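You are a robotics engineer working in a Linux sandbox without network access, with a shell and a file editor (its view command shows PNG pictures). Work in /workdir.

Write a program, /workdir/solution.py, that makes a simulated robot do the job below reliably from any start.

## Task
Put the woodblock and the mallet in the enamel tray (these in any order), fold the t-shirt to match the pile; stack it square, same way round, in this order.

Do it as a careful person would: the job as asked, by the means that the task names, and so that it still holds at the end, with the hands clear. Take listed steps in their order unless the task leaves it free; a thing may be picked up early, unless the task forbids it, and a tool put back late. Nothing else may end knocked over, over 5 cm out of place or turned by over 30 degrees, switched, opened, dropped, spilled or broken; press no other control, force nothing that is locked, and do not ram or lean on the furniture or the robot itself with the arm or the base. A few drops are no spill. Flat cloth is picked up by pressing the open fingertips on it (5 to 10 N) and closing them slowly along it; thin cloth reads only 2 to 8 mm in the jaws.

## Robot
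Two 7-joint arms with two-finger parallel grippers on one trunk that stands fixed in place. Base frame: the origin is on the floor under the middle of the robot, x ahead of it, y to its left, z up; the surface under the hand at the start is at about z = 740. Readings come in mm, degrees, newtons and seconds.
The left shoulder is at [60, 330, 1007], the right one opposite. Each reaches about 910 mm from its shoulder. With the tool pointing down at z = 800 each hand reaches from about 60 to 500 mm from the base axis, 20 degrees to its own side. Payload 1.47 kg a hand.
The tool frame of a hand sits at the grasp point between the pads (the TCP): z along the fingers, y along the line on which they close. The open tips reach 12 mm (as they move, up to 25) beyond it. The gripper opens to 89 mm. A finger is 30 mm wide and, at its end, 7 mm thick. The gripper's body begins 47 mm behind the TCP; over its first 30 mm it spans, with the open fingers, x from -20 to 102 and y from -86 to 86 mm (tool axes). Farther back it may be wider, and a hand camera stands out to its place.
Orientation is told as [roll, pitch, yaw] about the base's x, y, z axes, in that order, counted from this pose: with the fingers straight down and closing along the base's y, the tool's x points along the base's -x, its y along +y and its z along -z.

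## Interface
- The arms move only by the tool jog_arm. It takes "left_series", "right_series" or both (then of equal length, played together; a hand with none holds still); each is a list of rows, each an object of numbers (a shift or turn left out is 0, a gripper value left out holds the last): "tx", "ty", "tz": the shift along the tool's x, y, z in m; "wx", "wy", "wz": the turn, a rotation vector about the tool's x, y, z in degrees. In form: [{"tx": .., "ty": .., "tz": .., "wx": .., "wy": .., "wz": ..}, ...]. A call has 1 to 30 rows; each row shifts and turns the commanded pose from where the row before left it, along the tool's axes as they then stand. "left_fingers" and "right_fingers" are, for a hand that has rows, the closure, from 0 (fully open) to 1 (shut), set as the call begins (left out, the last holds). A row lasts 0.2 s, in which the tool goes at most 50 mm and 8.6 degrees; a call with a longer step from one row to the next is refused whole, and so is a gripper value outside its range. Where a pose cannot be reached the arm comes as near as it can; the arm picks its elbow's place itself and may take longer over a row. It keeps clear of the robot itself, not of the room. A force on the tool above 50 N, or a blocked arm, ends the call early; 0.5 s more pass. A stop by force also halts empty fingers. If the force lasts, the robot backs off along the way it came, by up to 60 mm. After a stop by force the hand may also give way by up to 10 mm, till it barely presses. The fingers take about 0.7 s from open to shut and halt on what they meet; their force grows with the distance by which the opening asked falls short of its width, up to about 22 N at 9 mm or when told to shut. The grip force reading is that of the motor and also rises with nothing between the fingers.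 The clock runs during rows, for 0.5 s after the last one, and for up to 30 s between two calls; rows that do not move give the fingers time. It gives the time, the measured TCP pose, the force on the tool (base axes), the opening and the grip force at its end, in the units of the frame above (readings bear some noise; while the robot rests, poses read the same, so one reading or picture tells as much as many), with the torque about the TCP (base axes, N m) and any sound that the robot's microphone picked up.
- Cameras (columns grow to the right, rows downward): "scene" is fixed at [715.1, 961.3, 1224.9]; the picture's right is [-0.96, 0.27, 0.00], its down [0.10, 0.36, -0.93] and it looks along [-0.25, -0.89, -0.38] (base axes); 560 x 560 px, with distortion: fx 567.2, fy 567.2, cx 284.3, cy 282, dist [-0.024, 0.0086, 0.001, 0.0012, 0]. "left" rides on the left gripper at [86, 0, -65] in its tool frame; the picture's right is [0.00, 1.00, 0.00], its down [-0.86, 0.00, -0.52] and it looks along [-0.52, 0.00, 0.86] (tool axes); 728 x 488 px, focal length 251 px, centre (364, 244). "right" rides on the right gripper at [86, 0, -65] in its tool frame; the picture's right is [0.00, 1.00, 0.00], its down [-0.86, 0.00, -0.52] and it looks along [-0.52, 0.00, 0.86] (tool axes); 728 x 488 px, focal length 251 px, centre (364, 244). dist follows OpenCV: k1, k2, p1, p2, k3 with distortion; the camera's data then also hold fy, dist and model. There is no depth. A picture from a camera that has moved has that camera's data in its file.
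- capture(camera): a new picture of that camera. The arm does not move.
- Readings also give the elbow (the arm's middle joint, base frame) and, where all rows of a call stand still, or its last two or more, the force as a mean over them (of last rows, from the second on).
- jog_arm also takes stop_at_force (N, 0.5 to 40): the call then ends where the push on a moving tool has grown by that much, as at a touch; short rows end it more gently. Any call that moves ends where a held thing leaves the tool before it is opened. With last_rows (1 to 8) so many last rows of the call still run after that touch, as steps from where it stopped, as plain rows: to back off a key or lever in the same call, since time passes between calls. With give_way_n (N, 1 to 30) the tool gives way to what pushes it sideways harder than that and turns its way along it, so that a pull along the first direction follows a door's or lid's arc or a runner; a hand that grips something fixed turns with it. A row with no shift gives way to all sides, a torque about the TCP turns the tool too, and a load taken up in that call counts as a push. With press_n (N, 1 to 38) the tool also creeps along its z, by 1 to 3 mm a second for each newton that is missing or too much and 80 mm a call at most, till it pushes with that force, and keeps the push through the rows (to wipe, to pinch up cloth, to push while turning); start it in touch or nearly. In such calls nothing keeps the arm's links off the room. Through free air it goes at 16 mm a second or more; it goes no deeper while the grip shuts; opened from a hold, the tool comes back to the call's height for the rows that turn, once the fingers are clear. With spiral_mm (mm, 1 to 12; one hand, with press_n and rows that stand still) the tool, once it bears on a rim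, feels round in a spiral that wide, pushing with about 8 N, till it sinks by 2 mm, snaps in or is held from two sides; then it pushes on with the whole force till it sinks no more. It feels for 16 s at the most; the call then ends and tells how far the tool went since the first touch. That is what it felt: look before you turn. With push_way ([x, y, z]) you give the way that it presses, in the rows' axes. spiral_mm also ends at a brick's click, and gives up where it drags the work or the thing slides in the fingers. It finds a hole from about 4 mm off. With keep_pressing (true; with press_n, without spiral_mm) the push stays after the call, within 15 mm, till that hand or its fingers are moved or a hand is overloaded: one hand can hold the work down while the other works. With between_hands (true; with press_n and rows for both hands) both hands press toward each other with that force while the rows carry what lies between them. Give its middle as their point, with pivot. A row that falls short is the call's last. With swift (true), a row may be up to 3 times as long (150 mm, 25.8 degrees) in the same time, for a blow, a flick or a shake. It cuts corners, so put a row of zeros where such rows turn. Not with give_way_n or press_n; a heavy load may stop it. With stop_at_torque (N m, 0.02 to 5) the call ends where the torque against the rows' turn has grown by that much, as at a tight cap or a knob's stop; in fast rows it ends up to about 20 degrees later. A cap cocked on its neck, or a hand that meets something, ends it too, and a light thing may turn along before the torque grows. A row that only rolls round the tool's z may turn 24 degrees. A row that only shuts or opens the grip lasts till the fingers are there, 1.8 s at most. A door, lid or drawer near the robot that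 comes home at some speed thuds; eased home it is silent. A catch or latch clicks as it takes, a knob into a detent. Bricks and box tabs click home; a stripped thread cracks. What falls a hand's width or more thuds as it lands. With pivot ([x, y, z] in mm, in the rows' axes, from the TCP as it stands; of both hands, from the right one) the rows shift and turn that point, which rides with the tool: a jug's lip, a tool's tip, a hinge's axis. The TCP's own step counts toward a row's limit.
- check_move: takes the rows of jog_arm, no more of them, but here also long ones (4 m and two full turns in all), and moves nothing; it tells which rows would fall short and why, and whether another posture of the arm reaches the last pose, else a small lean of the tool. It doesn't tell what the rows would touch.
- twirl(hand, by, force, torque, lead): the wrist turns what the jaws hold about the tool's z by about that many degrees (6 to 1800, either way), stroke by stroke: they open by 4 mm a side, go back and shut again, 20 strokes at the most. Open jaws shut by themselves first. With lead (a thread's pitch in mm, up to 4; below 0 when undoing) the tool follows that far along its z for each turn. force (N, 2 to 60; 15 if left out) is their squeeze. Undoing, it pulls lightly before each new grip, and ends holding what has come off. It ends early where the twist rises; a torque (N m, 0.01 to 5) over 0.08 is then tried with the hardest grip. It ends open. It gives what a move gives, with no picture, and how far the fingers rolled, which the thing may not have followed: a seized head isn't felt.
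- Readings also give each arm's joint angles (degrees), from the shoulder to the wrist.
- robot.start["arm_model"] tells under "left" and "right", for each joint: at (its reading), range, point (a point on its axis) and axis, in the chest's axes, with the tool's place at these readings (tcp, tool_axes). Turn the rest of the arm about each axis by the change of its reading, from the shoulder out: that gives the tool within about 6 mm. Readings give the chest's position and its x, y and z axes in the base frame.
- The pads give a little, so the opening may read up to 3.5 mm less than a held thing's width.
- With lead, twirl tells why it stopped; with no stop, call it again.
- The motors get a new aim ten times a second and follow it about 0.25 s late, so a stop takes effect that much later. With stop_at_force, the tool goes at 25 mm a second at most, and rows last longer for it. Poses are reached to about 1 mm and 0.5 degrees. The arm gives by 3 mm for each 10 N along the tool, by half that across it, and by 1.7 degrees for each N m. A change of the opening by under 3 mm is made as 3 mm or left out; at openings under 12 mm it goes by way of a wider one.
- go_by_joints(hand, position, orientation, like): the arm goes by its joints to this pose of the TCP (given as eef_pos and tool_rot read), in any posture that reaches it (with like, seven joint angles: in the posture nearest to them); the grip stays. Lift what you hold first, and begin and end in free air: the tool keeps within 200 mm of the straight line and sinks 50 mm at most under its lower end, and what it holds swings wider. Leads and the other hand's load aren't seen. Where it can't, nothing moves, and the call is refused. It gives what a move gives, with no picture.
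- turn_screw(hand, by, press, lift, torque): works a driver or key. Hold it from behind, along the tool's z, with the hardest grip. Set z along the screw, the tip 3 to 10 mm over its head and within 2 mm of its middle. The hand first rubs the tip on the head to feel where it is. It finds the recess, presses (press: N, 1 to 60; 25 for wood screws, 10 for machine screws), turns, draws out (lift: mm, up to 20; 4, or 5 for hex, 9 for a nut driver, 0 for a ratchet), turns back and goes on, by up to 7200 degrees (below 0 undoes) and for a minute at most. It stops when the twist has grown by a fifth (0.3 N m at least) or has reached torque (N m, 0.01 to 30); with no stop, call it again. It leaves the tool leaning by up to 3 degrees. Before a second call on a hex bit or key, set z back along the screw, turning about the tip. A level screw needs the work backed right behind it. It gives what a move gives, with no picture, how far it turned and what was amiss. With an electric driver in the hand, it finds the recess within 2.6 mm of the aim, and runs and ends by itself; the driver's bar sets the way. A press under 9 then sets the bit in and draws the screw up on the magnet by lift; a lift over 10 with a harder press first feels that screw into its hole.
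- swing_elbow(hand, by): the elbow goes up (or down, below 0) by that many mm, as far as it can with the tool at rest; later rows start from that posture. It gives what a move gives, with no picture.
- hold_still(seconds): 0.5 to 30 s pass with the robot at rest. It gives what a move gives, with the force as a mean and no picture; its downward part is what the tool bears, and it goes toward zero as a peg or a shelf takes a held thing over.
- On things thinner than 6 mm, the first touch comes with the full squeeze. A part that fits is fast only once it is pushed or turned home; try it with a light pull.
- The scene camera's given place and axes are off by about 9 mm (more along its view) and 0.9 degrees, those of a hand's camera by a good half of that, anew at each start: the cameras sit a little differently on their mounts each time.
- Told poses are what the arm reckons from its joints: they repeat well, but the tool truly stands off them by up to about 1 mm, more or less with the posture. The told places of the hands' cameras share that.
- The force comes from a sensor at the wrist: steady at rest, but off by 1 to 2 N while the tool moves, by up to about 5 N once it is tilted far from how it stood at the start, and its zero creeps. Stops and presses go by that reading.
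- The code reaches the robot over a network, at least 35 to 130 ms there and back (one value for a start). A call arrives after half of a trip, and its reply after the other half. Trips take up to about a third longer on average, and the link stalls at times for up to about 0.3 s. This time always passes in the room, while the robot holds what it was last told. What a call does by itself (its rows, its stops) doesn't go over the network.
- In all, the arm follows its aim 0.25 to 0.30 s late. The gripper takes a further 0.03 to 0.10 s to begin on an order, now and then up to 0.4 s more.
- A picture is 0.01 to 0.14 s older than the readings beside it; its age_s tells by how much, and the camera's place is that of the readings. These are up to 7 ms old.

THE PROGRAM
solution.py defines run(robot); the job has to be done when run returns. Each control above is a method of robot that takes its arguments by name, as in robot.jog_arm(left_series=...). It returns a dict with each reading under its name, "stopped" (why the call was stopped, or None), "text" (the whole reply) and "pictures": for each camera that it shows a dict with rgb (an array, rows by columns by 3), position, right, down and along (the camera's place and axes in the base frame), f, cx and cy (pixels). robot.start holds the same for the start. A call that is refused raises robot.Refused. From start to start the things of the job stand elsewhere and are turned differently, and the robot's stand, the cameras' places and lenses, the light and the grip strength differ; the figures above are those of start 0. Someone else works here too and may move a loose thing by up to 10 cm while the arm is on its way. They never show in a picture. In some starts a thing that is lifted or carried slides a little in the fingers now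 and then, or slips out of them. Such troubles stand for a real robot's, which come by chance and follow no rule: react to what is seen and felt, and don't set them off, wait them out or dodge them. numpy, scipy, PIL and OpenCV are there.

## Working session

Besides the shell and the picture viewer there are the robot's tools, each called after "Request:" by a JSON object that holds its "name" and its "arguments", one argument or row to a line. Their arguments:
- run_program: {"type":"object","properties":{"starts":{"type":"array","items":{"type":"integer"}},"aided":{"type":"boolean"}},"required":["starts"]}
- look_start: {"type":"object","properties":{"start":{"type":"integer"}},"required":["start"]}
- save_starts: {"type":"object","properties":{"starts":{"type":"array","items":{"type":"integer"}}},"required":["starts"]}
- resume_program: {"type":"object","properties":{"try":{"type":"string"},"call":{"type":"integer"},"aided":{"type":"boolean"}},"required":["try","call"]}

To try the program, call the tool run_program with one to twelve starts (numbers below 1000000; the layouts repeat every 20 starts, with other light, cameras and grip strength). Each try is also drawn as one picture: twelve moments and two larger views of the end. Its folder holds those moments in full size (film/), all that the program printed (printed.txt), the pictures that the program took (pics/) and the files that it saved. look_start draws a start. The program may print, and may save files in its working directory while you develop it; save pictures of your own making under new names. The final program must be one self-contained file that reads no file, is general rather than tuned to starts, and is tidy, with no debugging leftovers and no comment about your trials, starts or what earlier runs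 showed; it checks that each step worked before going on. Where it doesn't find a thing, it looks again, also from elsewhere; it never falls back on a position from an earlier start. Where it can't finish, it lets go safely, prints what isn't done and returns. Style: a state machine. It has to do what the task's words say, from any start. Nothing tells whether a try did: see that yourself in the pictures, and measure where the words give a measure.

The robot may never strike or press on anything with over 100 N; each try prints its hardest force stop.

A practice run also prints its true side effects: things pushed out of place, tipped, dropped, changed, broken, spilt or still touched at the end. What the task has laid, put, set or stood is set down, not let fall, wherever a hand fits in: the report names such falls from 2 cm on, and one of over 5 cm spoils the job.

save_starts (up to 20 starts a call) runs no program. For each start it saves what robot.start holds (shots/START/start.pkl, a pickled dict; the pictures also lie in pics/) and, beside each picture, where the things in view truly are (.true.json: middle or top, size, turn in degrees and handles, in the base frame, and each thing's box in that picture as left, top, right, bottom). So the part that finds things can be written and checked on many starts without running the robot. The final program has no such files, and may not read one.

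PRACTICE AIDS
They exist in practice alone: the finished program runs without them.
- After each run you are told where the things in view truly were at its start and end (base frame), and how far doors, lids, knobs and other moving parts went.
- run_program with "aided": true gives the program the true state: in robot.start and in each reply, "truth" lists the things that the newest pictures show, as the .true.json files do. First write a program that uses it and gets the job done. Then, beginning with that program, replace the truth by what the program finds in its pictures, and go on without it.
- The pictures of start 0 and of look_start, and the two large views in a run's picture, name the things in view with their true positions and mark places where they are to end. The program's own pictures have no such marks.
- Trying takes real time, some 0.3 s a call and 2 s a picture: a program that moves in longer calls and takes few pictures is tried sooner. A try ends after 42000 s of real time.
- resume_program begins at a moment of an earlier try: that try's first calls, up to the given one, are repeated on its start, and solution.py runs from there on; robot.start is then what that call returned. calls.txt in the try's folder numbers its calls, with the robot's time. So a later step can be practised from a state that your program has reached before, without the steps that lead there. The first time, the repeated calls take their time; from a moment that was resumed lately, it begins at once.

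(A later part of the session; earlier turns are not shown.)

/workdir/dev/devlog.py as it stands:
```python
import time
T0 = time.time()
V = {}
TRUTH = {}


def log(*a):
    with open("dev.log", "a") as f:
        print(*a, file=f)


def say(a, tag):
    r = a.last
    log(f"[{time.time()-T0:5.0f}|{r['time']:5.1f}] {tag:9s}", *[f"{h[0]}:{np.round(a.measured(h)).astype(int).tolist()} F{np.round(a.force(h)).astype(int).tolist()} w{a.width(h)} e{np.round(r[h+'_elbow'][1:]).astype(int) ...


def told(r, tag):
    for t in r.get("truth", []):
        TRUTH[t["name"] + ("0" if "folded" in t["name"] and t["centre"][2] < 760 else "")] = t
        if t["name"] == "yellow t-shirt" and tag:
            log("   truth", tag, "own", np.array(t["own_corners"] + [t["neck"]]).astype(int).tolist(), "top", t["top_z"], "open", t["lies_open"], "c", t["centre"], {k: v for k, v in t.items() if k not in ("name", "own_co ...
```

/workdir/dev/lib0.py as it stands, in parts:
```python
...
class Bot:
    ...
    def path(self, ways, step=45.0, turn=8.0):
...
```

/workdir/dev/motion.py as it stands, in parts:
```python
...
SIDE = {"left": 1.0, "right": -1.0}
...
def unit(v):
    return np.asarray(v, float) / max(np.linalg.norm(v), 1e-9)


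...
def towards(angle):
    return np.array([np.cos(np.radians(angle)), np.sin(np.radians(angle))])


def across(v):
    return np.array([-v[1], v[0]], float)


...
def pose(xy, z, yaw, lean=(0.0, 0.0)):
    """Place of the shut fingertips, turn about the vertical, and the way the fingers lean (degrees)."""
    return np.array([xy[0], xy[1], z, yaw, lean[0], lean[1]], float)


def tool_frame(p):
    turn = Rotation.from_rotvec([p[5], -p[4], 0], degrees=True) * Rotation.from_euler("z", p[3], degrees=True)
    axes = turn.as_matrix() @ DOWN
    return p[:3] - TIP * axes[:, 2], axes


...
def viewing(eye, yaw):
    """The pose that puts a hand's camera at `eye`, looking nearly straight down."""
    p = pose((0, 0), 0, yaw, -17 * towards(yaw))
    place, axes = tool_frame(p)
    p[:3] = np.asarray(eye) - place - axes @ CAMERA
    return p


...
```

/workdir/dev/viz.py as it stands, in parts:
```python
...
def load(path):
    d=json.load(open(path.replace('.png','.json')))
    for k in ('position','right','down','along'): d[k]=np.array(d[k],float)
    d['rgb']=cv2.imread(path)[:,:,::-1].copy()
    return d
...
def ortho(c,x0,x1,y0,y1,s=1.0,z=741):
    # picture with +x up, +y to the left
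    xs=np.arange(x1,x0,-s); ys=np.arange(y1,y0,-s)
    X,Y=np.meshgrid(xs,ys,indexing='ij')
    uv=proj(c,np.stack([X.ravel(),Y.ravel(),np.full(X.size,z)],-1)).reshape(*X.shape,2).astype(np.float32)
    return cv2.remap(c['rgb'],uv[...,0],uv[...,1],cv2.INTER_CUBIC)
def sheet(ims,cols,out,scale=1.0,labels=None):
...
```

View /tmp/a.png

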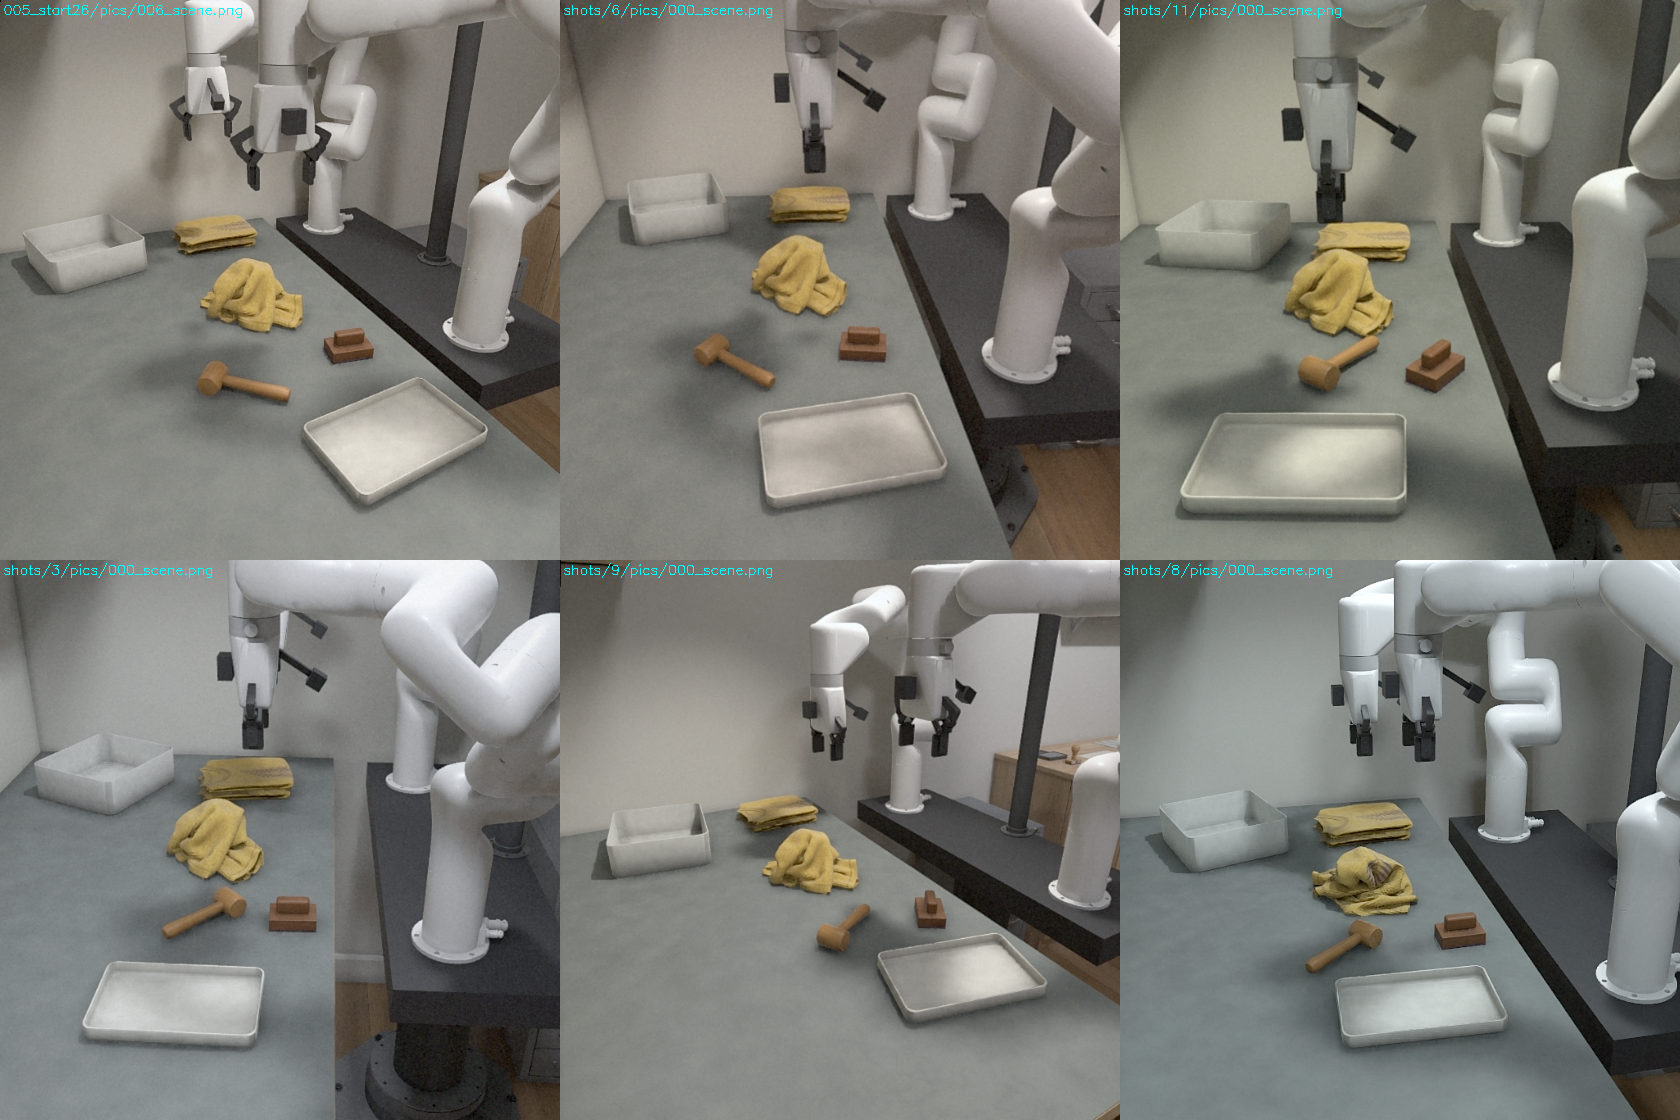

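```bash
cd /workdir
cat > dev/kin.py <<'EOF'
import pickle,numpy as np
exec(open('/workdir/dev/motion.py').read())
M=pickle.load(open('/workdir/shots/0/start.pkl','rb'))['arm_model']
def fk(h,q):
    m=M[h]; R=np.eye(3); t=np.array([0,0,1007.]); P=[];A=[]
    for a,p,ax,x in zip(m['at'],m['point'],m['axis'],q):
        p=R@p+t; ax=R@unit(ax); P.append(p); A.append(ax)
        r=Rotation.from_rotvec(ax*np.radians(x-a)).as_matrix(); R=r@R; t=r@(t-p)+p
    return R@m['tcp']+t, R@np.array(m['tool_axes']).T, np.array(P), np.array(A)
def jac(h,q):
    p,R,P,A=fk(h,q); return p,R,np.vstack([np.cross(A,p-P).T/1000,A.T]),P
def follow(h,q,poses,W=None,sub=3):
    q=np.array(q,float); W=np.ones(7) if W is None else W
    lim=np.array(M[h]['range'])
    for ps in poses:
        to,ax=tool_frame(ps)
        for _ in range(sub):
            p,R,J,P=jac(h,q); e=np.r_[(to-p)/1000,Rotation.from_matrix(ax@R.T).as_rotvec()]
            Jw=J*W; q=np.clip(q+np.degrees(W*(Jw.T@np.linalg.solve(Jw@Jw.T+1e-5*np.eye(6),e))),lim[:,0],lim[:,1])
    return q
def line(a,b,n=25): return [a+(b-a)*t for t in np.linspace(0,1,n+1)[1:]]
EOF
python3 - <<'EOF'
exec(open('/workdir/dev/kin.py').read())
import json
def show(h,q,ps,real):
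    q=follow(h,q,ps); print(np.round(q).astype(int),np.round(fk(h,q)[2][3]).astype(int),'real',real)
show('left',[51,-22,-3,119,-14,72,51],line(viewing((435,60,1200),180),pose((385,150),960,0,(0,-8))),[90,-42,-54,136,-29,69,-127])
show('right',[-9,-59,2,150,2,89,-8],line(pose((255,-350),1000,-180),pose((495,-16),960,0,(0,8))),[33,8,0,105,8,62,-150])
show('right',[23,7,-15,91,4,99,-172],line(viewing((430,-250,1150),0),viewing((430,-250,1150),-180)),[2,-48,11,144,5,66,10])
show('left',[134,-26,-102,88,-16,101,-148],line(viewing((430,200,1150),0),viewing((430,200,1150),180)),[121,80,-138,136,53,97,-27])
for n in range(20):
    T={}
    for c in ('scene','right','left'):
        for t in json.load(open(f'/workdir/shots/{n}/pics/000_{c}.true.json'))['things']:
            if 'folded' in t['name'] and t['centre'][2]<760: continue
            T[t['name']]=t
    hy=T['yellow t-shirt']['centre'][1]+(24 if n in (4,5,8,10,15,18) else 0); p=T['folded yellow t-shirt']; a=(p['yaw']+45)%90-45
    g=np.array(p['centre'][:2])+55*towards(a)+85*across(towards(a)); r=np.array(p['centre'][:2])+55*towards(a)-85*across(towards(a)); r2=np.array(p['centre'][:2])-130*towards(a)-85*across(towards(a))
    s=pickle.load(open(f'/workdir/shots/{n}/start.pkl','rb'))
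    print(n,'wall',hy-575,'pile',p['centre'][:2],a,'left radial',round(np.linalg.norm(g-(60,330))),'right grip to wall',round(min(r[1],r2[1])-hy+575),'tub',T.get('washing tub',{}).get('centre'),'start elbow',s['right_elbow'], 'tray',T.get('tray',{}).get('top'))
EOF
```

```text
[  84  -38  -50  136  -24   67 -131] [  85  488 1258] real [90, -42, -54, 136, -29, 69, -127]
[  35    8   -2  105    8   62 -151] [ 139 -278 1289] real [33, 8, 0, 105, 8, 62, -150]
[  3 -47  10 144   5  66  10] [-120 -331 1244] real [2, -48, 11, 144, 5, 66, 10]
[ 127   75 -138  137   50   92  -23] [ -76   91 1121] real [121, 80, -138, 136, 53, 97, -27]
0 wall -668.0 pile [540.0, -437.0] 9.0 left radial 852 right grip to wall 127 tub None start elbow [58.8, -488.1, 1259.0] tray [502.0, 377.0, 744.0]
1 wall -568.0 pile [439.0, -394.0] -7.0 left radial 784 right grip to wall 83 tub None start elbow [91.9, -404.0, 1294.1] tray [473.0, 467.0, 744.0]
2 wall -618.0 pile [428.0, -379.0] 11.0 left radial 737 right grip to wall 131 tub None start elbow [94.2, -418.0, 1289.1] tray [445.0, 386.0, 744.0]
3 wall -518.0 pile [463.0, -288.0] 10.0 left radial 686 right grip to wall 124 tub None start elbow [51.0, -338.1, 1304.1] tray [477.0, 525.0, 744.0]
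4 wall -618.0 pile [489.0, -463.0] -4.0 left radial 864 right grip to wall 66 tub None start elbow [60.0, -490.1, 1257.9] tray [479.0, 340.0, 744.0]
5 wall -518.0 pile [364.0, -358.0] 3.0 left radial 697 right grip to wall 68 tub [674.0, -334.0, 782.0] start elbow [92.1, -422.2, 1288.0] tray [365.0, 470.0, 744.0]
6 wall -518.0 pile [400.0, -361.0] -1.0 left radial 725 right grip to wall 71 tub None start elbow [52.0, -338.9, 1304.0] tray [376.0, 508.0, 744.0]
7 wall -568.0 pile [456.0, -321.0] 1.0 left radial 722 right grip to wall 160 tub [741.0, -299.0, 782.0] start elbow [93.0, -398.1, 1295.1] tray [425.0, 469.0, 744.0]
8 wall -618.0 pile [393.0, -419.0] 6.0 left radial 760 right grip to wall 101 tub [722.0, -396.0, 782.0] start elbow [82.9, -445.1, 1280.0] tray [420.0, 337.0, 744.0]
9 wall -618.0 pile [469.0, -435.0] 1.0 left radial 822 right grip to wall 96 tub None start elbow [78.1, -350.2, 1302.9] tray [482.0, 417.0, 744.0]
10 wall -468.0 pile [438.0, -318.0] 21.0 left radial 679 right grip to wall 24 tub None start elbow [81.9, -317.0, 1304.0] tray [415.0, 513.0, 744.0]
11 wall -518.0 pile [397.0, -268.0] -2.0 left radial 649 right grip to wall 163 tub [706.0, -275.0, 782.0] start elbow [90.4, -310.1, 1303.1] tray [458.0, 485.0, 744.0]
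12 wall -518.0 pile [430.0, -260.0] 5.0 left radial 652 right grip to wall 162 tub None start elbow [62.1, -324.8, 1305.0] tray [443.0, 528.0, 744.0]
13 wall -568.0 pile [441.0, -363.0] -4.0 left radial 755 right grip to wall 116 tub None start elbow [90.1, -414.0, 1291.0] tray [473.0, 481.0, 744.0]Traceback (most recent call last):
  File "<stdin>", line 15, in <module>
KeyError: 'folded yellow t-shirt'
```

```bash
cd /workdir; grep -e packet -e "frame" runs/005_start23/dev.log | cut -c1-200; grep -e " half " -e " pinch " runs/005_start23/dev.log | tail -3 | cut -c1-200; python3 - <<'EOF'
import sys; sys.path.insert(0,'dev')
from viz import *
import glob
def crop(f,cx,cy,z=750,span=300):
    c=load(glob.glob(f)[0]); im=ortho(c,cx-span/2,cx+span/2,cy-span/2,cy+span/2,span/450,z); return np.clip(im*(220/np.percentile(im,99)),0,255).astype(np.uint8)
ims=[crop('runs/005_start23/pics/115_*.png',600,105),crop('runs/005_start23/pics/128_*.png',395,110),crop('runs/005_start23/pics/140_*.png',425,110),crop('runs/005_start23/pics/131_*.png',463,-288,780),
crop('runs/005_start24/pics/095_*.png',460,-30),crop('runs/005_start21/pics/115_*.png',580,120),crop('runs/005_start21/pics/162_*.png',440,-390,795),crop('runs/005_start23/pics/074_*.png',400,110,745,400)]
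sheet(ims,4,'/tmp/a.png')
EOF
```

```text
   frame [299. 102.] 0.9 L 404 collar [703. 108.] edges [[127, -121], [108, -116], [106, -108], [101, -103], [94, -96], [89, -91], [89, -95], [84, -92]]
   frame [296. 150.] -5.9 L 409 collar [703. 108.] edges [[68, -159], [75, -151], [76, -142], [75, -131], [73, -120], [72, -103], [77, -106], [76, -101]]
   frame [288. 136.] -4.3 L 415 collar [702. 105.] edges [[81, -84], [86, -89], [86, -93], [84, -95], [81, -102], [79, -96], [82, -100], [80, -97]]
   packet [385. 119.] 177 204x211 fill 0.85
   packet [434. 118.] 0 206x198 fill 0.87
[ 2327|201.7] half      l:[345,199,774,265,-1,-10] F[0,-1,0] w4.9 e[308,1304] r:[336,64,773,-274,1,10] F[0,1,1] w3.8 e[-271,1274]
   truth half own [[302, 94, 755], [294, 206, 757], [394, 95, 768], [356, 122, 754], [341, 136, 776]] top 794.0 open 0.25 c [386.0, 118.0, 756.0] {'corners': [[293.0, 58.0, 750.0], [470.0, 27.0, 760.0
[ 3124|243.5] pinch     l:[497,183,751,270,0,-30] F[0,1,4] w5.9 e[439,1240] r:[498,52,747,-90,0,0] F[1,1,5] w5.6 e[-204,1214]
```

View /tmp/a.png

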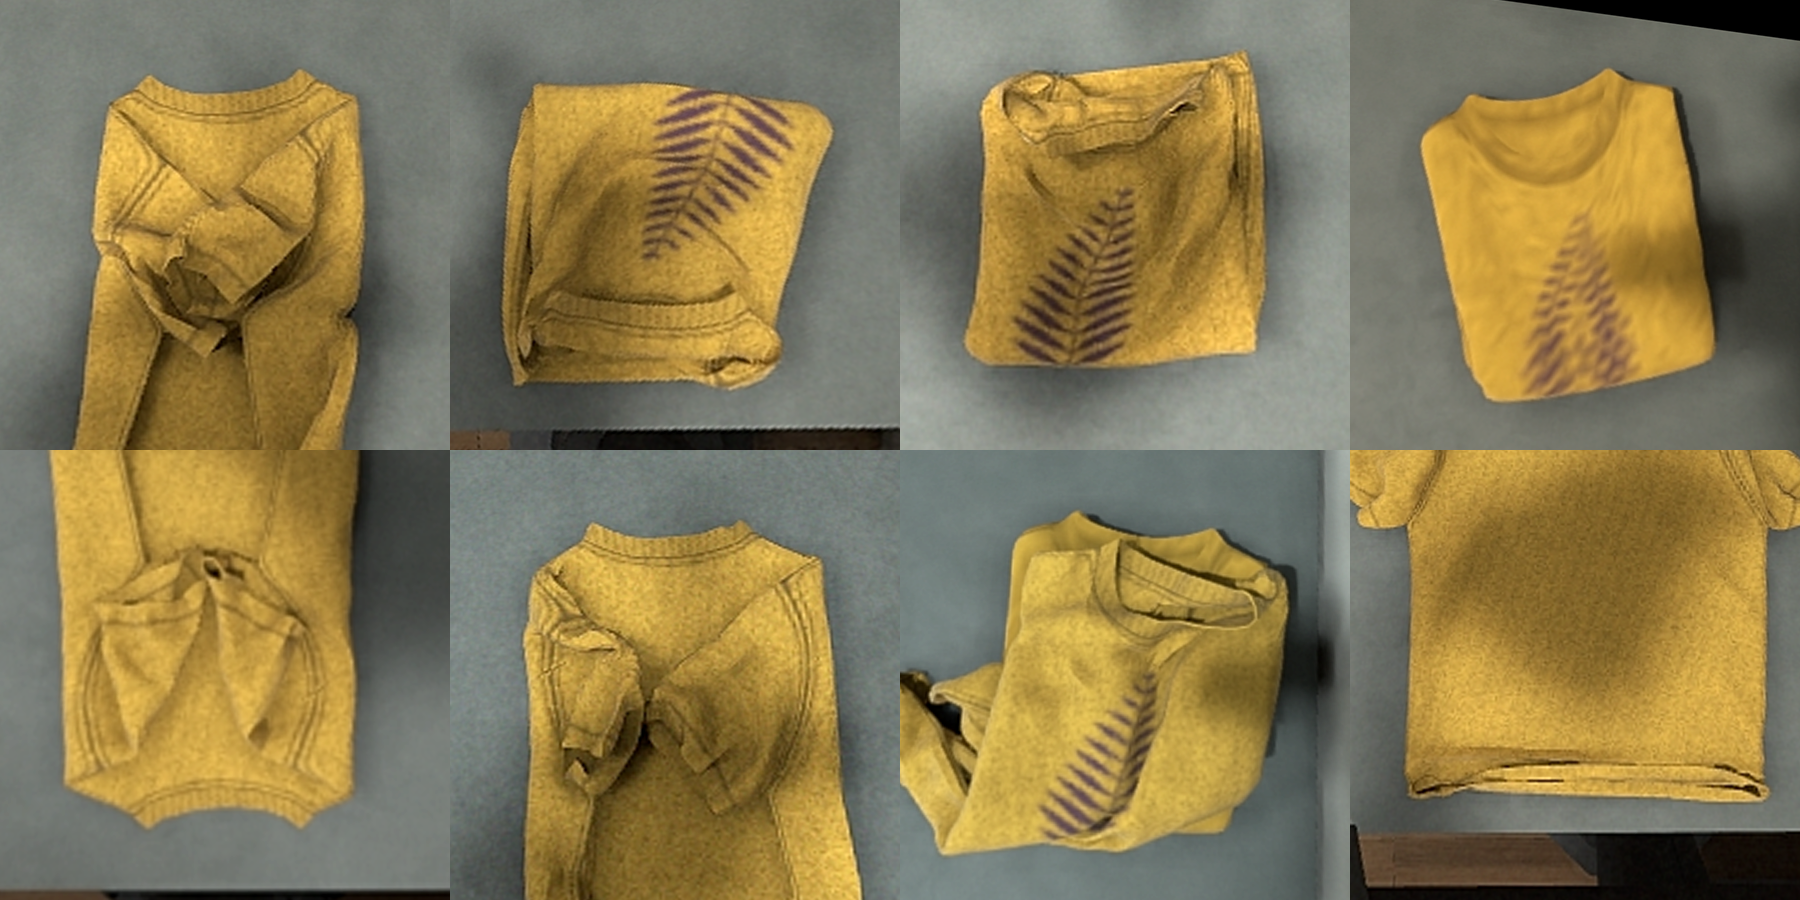

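```bash
cd /workdir && ls -la . dev runs && cat dev/build.sh
```

```text
.:
total 48
drwxr-xr-x  7 agent agent  4096 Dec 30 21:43 .
drwxr-xr-x 22 root  root   4096 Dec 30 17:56 ..
drwxr-xr-x  2 agent agent  4096 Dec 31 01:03 dev
drwxr-xr-x  2 agent agent  4096 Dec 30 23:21 pics
drwxr-xr-x 33 agent agent  4096 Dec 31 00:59 runs
drwxr-xr-x 22 agent agent  4096 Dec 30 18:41 shots
-rw-r--r--  1 agent agent 11036 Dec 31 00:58 solution.py
drwxr-xr-x  3 agent agent  4096 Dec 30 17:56 start0

dev:
total 156
drwxr-xr-x 2 agent agent  4096 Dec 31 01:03 .
drwxr-xr-x 7 agent agent  4096 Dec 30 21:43 ..
-rw-r--r-- 1 agent agent    84 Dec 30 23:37 build.sh
-rw-r--r-- 1 agent agent   913 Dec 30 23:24 chroma.py
-rw-r--r-- 1 agent agent   903 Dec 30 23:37 devlog.py
-rw-r--r-- 1 agent agent   672 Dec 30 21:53 devtools.py
-rw-r--r-- 1 agent agent  2091 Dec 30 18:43 e1.py
-rw-r--r-- 1 agent agent  2584 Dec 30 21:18 e2.py
-rw-r--r-- 1 agent agent  9188 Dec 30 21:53 e3.py
-rw-r--r-- 1 agent agent 30571 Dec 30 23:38 job.py
-rw-r--r-- 1 agent agent  2510 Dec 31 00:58 k1.py
-rw-r--r-- 1 agent agent  1074 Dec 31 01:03 kin.py
-rw-r--r-- 1 agent agent   639 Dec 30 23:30 lab.py
-rw-r--r-- 1 agent agent  4344 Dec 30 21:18 lib0.py
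-rw-r--r-- 1 agent agent  2027 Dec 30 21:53 mock.py
-rw-r--r-- 1 agent agent  6733 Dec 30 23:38 mock2.py
-rw-r--r-- 1 agent agent  7623 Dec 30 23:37 motion.py
-rw-r--r-- 1 agent agent  1098 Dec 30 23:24 mounts.py
-rw-r--r-- 1 agent agent  1408 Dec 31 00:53 seq.py
-rw-r--r-- 1 agent agent   784 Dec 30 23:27 show4.py
-rw-r--r-- 1 agent agent  1362 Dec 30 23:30 t1.py
-rw-r--r-- 1 agent agent  1430 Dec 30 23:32 t2.py
-rw-r--r-- 1 agent agent  1001 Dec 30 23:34 t3.py
-rw-r--r-- 1 agent agent 11535 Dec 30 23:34 vision.py
-rw-r--r-- 1 agent agent  1318 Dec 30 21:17 viz.py

runs:
total 132
drwxr-xr-x 33 agent agent 4096 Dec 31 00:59 .
drwxr-xr-x  7 agent agent 4096 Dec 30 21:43 ..
drwxr-xr-x  4 agent agent 4096 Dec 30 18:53 002_start0
drwxr-xr-x  4 agent agent 4096 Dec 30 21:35 003_start1
drwxr-xr-x  4 agent agent 4096 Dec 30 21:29 003_start18
drwxr-xr-x  4 agent agent 4096 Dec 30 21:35 003_start5
drwxr-xr-x  4 agent agent 4096 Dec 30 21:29 003_start7
drwxr-xr-x  4 agent agent 4096 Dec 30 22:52 004_start0
drwxr-xr-x  4 agent agent 4096 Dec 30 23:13 004_start1
drwxr-xr-x  4 agent agent 4096 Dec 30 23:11 004_start10
drwxr-xr-x  4 agent agent 4096 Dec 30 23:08 004_start12
drwxr-xr-x  4 agent agent 4096 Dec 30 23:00 004_start15
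drwxr-xr-x  4 agent agent 4096 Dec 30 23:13 004_start18
drwxr-xr-x  4 agent agent 4096 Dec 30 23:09 004_start3
drwxr-xr-x  4 agent agent 4096 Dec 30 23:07 004_start4
drwxr-xr-x  4 agent agent 4096 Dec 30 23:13 004_start5
drwxr-xr-x  4 agent agent 4096 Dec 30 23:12 004_start6
drwxr-xr-x  4 agent agent 4096 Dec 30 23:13 004_start8
drwxr-xr-x  4 agent agent 4096 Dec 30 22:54 004_start9
drwxr-xr-x  4 agent agent 4096 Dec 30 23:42 005_start20
drwxr-xr-x  4 agent agent 4096 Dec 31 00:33 005_start21
drwxr-xr-x  4 agent agent 4096 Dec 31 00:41 005_start23
drwxr-xr-x  4 agent agent 4096 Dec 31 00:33 005_start24
drwxr-xr-x  4 agent agent 4096 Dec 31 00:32 005_start25
drwxr-xr-x  4 agent agent 4096 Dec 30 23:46 005_start26
drwxr-xr-x  4 agent agent 4096 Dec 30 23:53 005_start27
drwxr-xr-x  4 agent agent 4096 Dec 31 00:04 005_start28
drwxr-xr-x  4 agent agent 4096 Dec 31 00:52 005_start29
drwxr-xr-x  4 agent agent 4096 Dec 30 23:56 005_start30
drwxr-xr-x  4 agent agent 4096 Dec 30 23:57 005_start31
drwxr-xr-x  4 agent agent 4096 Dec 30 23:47 005_start32
drwxr-xr-x  4 agent agent 4096 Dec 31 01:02 006_start26
drwxr-xr-x  4 agent agent 4096 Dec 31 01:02 006_start31
cd /workdir; cat dev/devlog.py dev/motion.py dev/vision.py dev/job.py > solution.py
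```

```bash
cd /workdir && cat dev/motion.py
```

```text
import numpy as np
import cv2
from scipy.spatial.transform import Rotation

HANDS = ("left", "right")
SIDE = {"left": 1.0, "right": -1.0}
SHOULDER = {hand: np.array([60.0, 330.0 * SIDE[hand], 1007.0]) for hand in HANDS}
CAMERA = np.array([86.0, 0.0, -65.0])
TABLE = 740.0
TIP = 25.0
GIVE = 0.45
DOWN = np.diag([-1.0, 1.0, -1.0])


def unit(v):
    return np.asarray(v, float) / max(np.linalg.norm(v), 1e-9)


def heading(v):
    return float(np.degrees(np.arctan2(v[1], v[0])))


def towards(angle):
    return np.array([np.cos(np.radians(angle)), np.sin(np.radians(angle))])


def across(v):
    return np.array([-v[1], v[0]], float)


def near_angle(angle, to, period=360.0):
    return to + (angle - to + period / 2) % period - period / 2


def pose(xy, z, yaw, lean=(0.0, 0.0)):
    """Place of the shut fingertips, turn about the vertical, and the way the fingers lean (degrees)."""
    return np.array([xy[0], xy[1], z, yaw, lean[0], lean[1]], float)


def tool_frame(p):
    turn = Rotation.from_rotvec([p[5], -p[4], 0], degrees=True) * Rotation.from_euler("z", p[3], degrees=True)
    axes = turn.as_matrix() @ DOWN
    return p[:3] - TIP * axes[:, 2], axes


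def reaching(hand, xy, z, yaw, lean=(0.0, 0.0)):
    """A pose whose fingers lean away from the shoulder as much as the arm needs to get there."""
    way = np.asarray(xy) - SHOULDER[hand][:2]
    for extra in range(0, 72, 2):
        p = pose(xy, z, yaw, np.asarray(lean) + extra * unit(way))
        down = tool_frame(p)[1][:, 2]
        outward = unit(np.array([*unit(way), 0]) - down * (down[:2] @ unit(way)))
        if np.linalg.norm(p[:3] - 272 * down - 76 * outward - SHOULDER[hand]) < 612:
            break
    return p


def viewing(eye, yaw):
    """The pose that puts a hand's camera at `eye`, looking nearly straight down."""
    p = pose((0, 0), 0, yaw, -17 * towards(yaw))
    place, axes = tool_frame(p)
    p[:3] = np.asarray(eye) - place - axes @ CAMERA
    return p


def shifted(p, xy=(0.0, 0.0), z=0.0):
    return p + np.array([xy[0], xy[1], z, 0, 0, 0])


def closure(width):
    return float(np.clip(1 - width / 89.0, 0, 1))


class Arms:
    """Moves the hands through poses given in the base frame."""

    def __init__(self, robot):
        self.robot = robot
        self.last = robot.start
        self.aim = {h: self.measured(h, 0.0) for h in HANDS}

    def measured(self, hand, yaw_near=None):
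        axes = Rotation.from_euler("xyz", self.last[hand + "_tool_rot"], degrees=True).as_matrix() @ DOWN
        z = axes[:, 2]
        lean = unit(z[:2]) * np.degrees(np.arccos(np.clip(-z[2], -1, 1)))
        upright = Rotation.from_rotvec([-lean[1], lean[0], 0], degrees=True).as_matrix() @ axes
        yaw = near_angle(heading(-upright[:2, 0]), self.aim[hand][3] if yaw_near is None else yaw_near)
        tip = np.array(self.last[hand + "_eef_pos"]) + TIP * z
        return pose(tip, tip[2], yaw, lean)

    def force(self, hand):
        return np.array(self.last[hand + "_wrist_force"], float)

    def width(self, hand):
        return self.last[hand + "_grip_width"]

    def steps(self, ways, step, turn):
        """Cuts the ways into rows that the robot accepts; all hands pass their waypoints together."""
        at = {h: self.aim[h] for h in ways}
        out = {h: [] for h in ways}
        for k in range(len(next(iter(ways.values())))):
            n = 1
            for h in ways:
                d = ways[h][k] - at[h]
                shift = np.linalg.norm(d[:3]) + TIP * np.radians(np.linalg.norm(d[4:]))
                spin = np.hypot(d[3], np.linalg.norm(d[4:])) * 1.08
                n = max(n, int(np.ceil(shift / step)), int(np.ceil(spin / turn)))
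            for h in ways:
                out[h] += [at[h] + (ways[h][k] - at[h]) * i / n for i in range(1, n + 1)]
                at[h] = ways[h][k]
        return out

    @staticmethod
    def rows(start, poses):
        place, axes = tool_frame(start)
        out = []
        for p in poses:
            to, to_axes = tool_frame(p)
            shift = axes.T @ (to - place) / 1000
            spin = Rotation.from_matrix(axes.T @ to_axes).as_rotvec(degrees=True)
            out.append(dict(zip(("tx", "ty", "tz", "wx", "wy", "wz"), map(float, (*shift, *spin)))))
            place, axes = to, to_axes
        return out

    def go(self, ways, widths=None, step=48.0, turn=8.0, **options):
        """Follows the waypoints of one or both hands. True if nothing stopped them and all arrived."""
        ways = {h: list(np.atleast_2d(w)) for h, w in ways.items()}
        path = self.steps(ways, step, turn)
        arrived = True
        for first in range(0, len(next(iter(path.values()))), 30):
            part = {h: p[first:first + 30] for h, p in path.items()}
            call = {h + "_series": self.rows(self.aim[h], p) for h, p in part.items()}
            call.update({h + "_fingers": closure(w) for h, w in (widths or {}).items()})
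            self.last = self.robot.jog_arm(**call, **options)
            stopped = bool(self.last["stopped"])
            for h, p in part.items():
                seen = self.measured(h, self.aim[h][3] if stopped else p[-1][3])
                seen[:3] -= GIVE * self.force(h)
                short = np.linalg.norm(seen[:3] - p[-1][:3]) > 6 or np.abs(seen[3:] - p[-1][3:]).max() > 4
                crept = "press_n" in options
                self.aim[h] = seen if stopped or short or crept else p[-1]
                arrived = arrived and not stopped and (crept or not short)
                if short or stopped: log("   SHORT" if not stopped else "   STOP", h, np.round(p[-1]).astype(int), np.round(seen).astype(int), self.last["text"].split("time:")[0][:400])  #DEV
            if not arrived:
                break
        return arrived

    def travel(self, to, widths=None):
        """Takes both hands to new poses in free air, circling each other so that they stay apart."""
        ends = [self.aim, to]
        spans = [p["left"][:2] - p["right"][:2] for p in ends]
        angles = [near_angle(heading(s), 90) for s in spans]
        turning = max(abs(angles[1] - angles[0]), *(abs(to[h][3] - self.aim[h][3]) / 2 for h in HANDS))
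        ways = {h: [] for h in HANDS}
        for t in (0.2, 0.4, 0.6, 0.8, 1.0):
            mixed = {h: (1 - t) * self.aim[h] + t * to[h] for h in HANDS}
            middle = (mixed["left"][:2] + mixed["right"][:2]) / 2
            gap = (1 - t) * np.linalg.norm(spans[0]) + t * np.linalg.norm(spans[1])
            if t < 1 and turning > 20:
                gap = max(gap, 310)
            for h in HANDS:
                mixed[h][:2] = middle + SIDE[h] * gap / 2 * towards((1 - t) * angles[0] + t * angles[1])
                ways[h].append(mixed[h])
        return self.go(ways, widths)

    def raised(self, hand, by):
        return shifted(self.aim[hand], z=by)

    def lift_elbows(self):
        """Swings up an elbow that has drifted sideways, away from the table and the walls."""
        for h in HANDS:
            sideways = across(unit(self.aim[h][:2] - SHOULDER[h][:2]))
            if abs((np.array(self.last[h + "_elbow"]) - SHOULDER[h])[:2] @ sideways) > 110:
                before = self.last[h + "_elbow"]  #DEV
                try:
                    self.last = self.robot.swing_elbow(hand=h, by=300)
                except self.robot.Refused:
                    continue
                log("   elbow", h, before, self.last[h + "_elbow"], self.last["time"], self.last["text"].split("time:")[0][:200])  #DEV

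    def fingers(self, widths, **options):
        return self.go({h: self.aim[h] for h in widths}, widths, **options)
```

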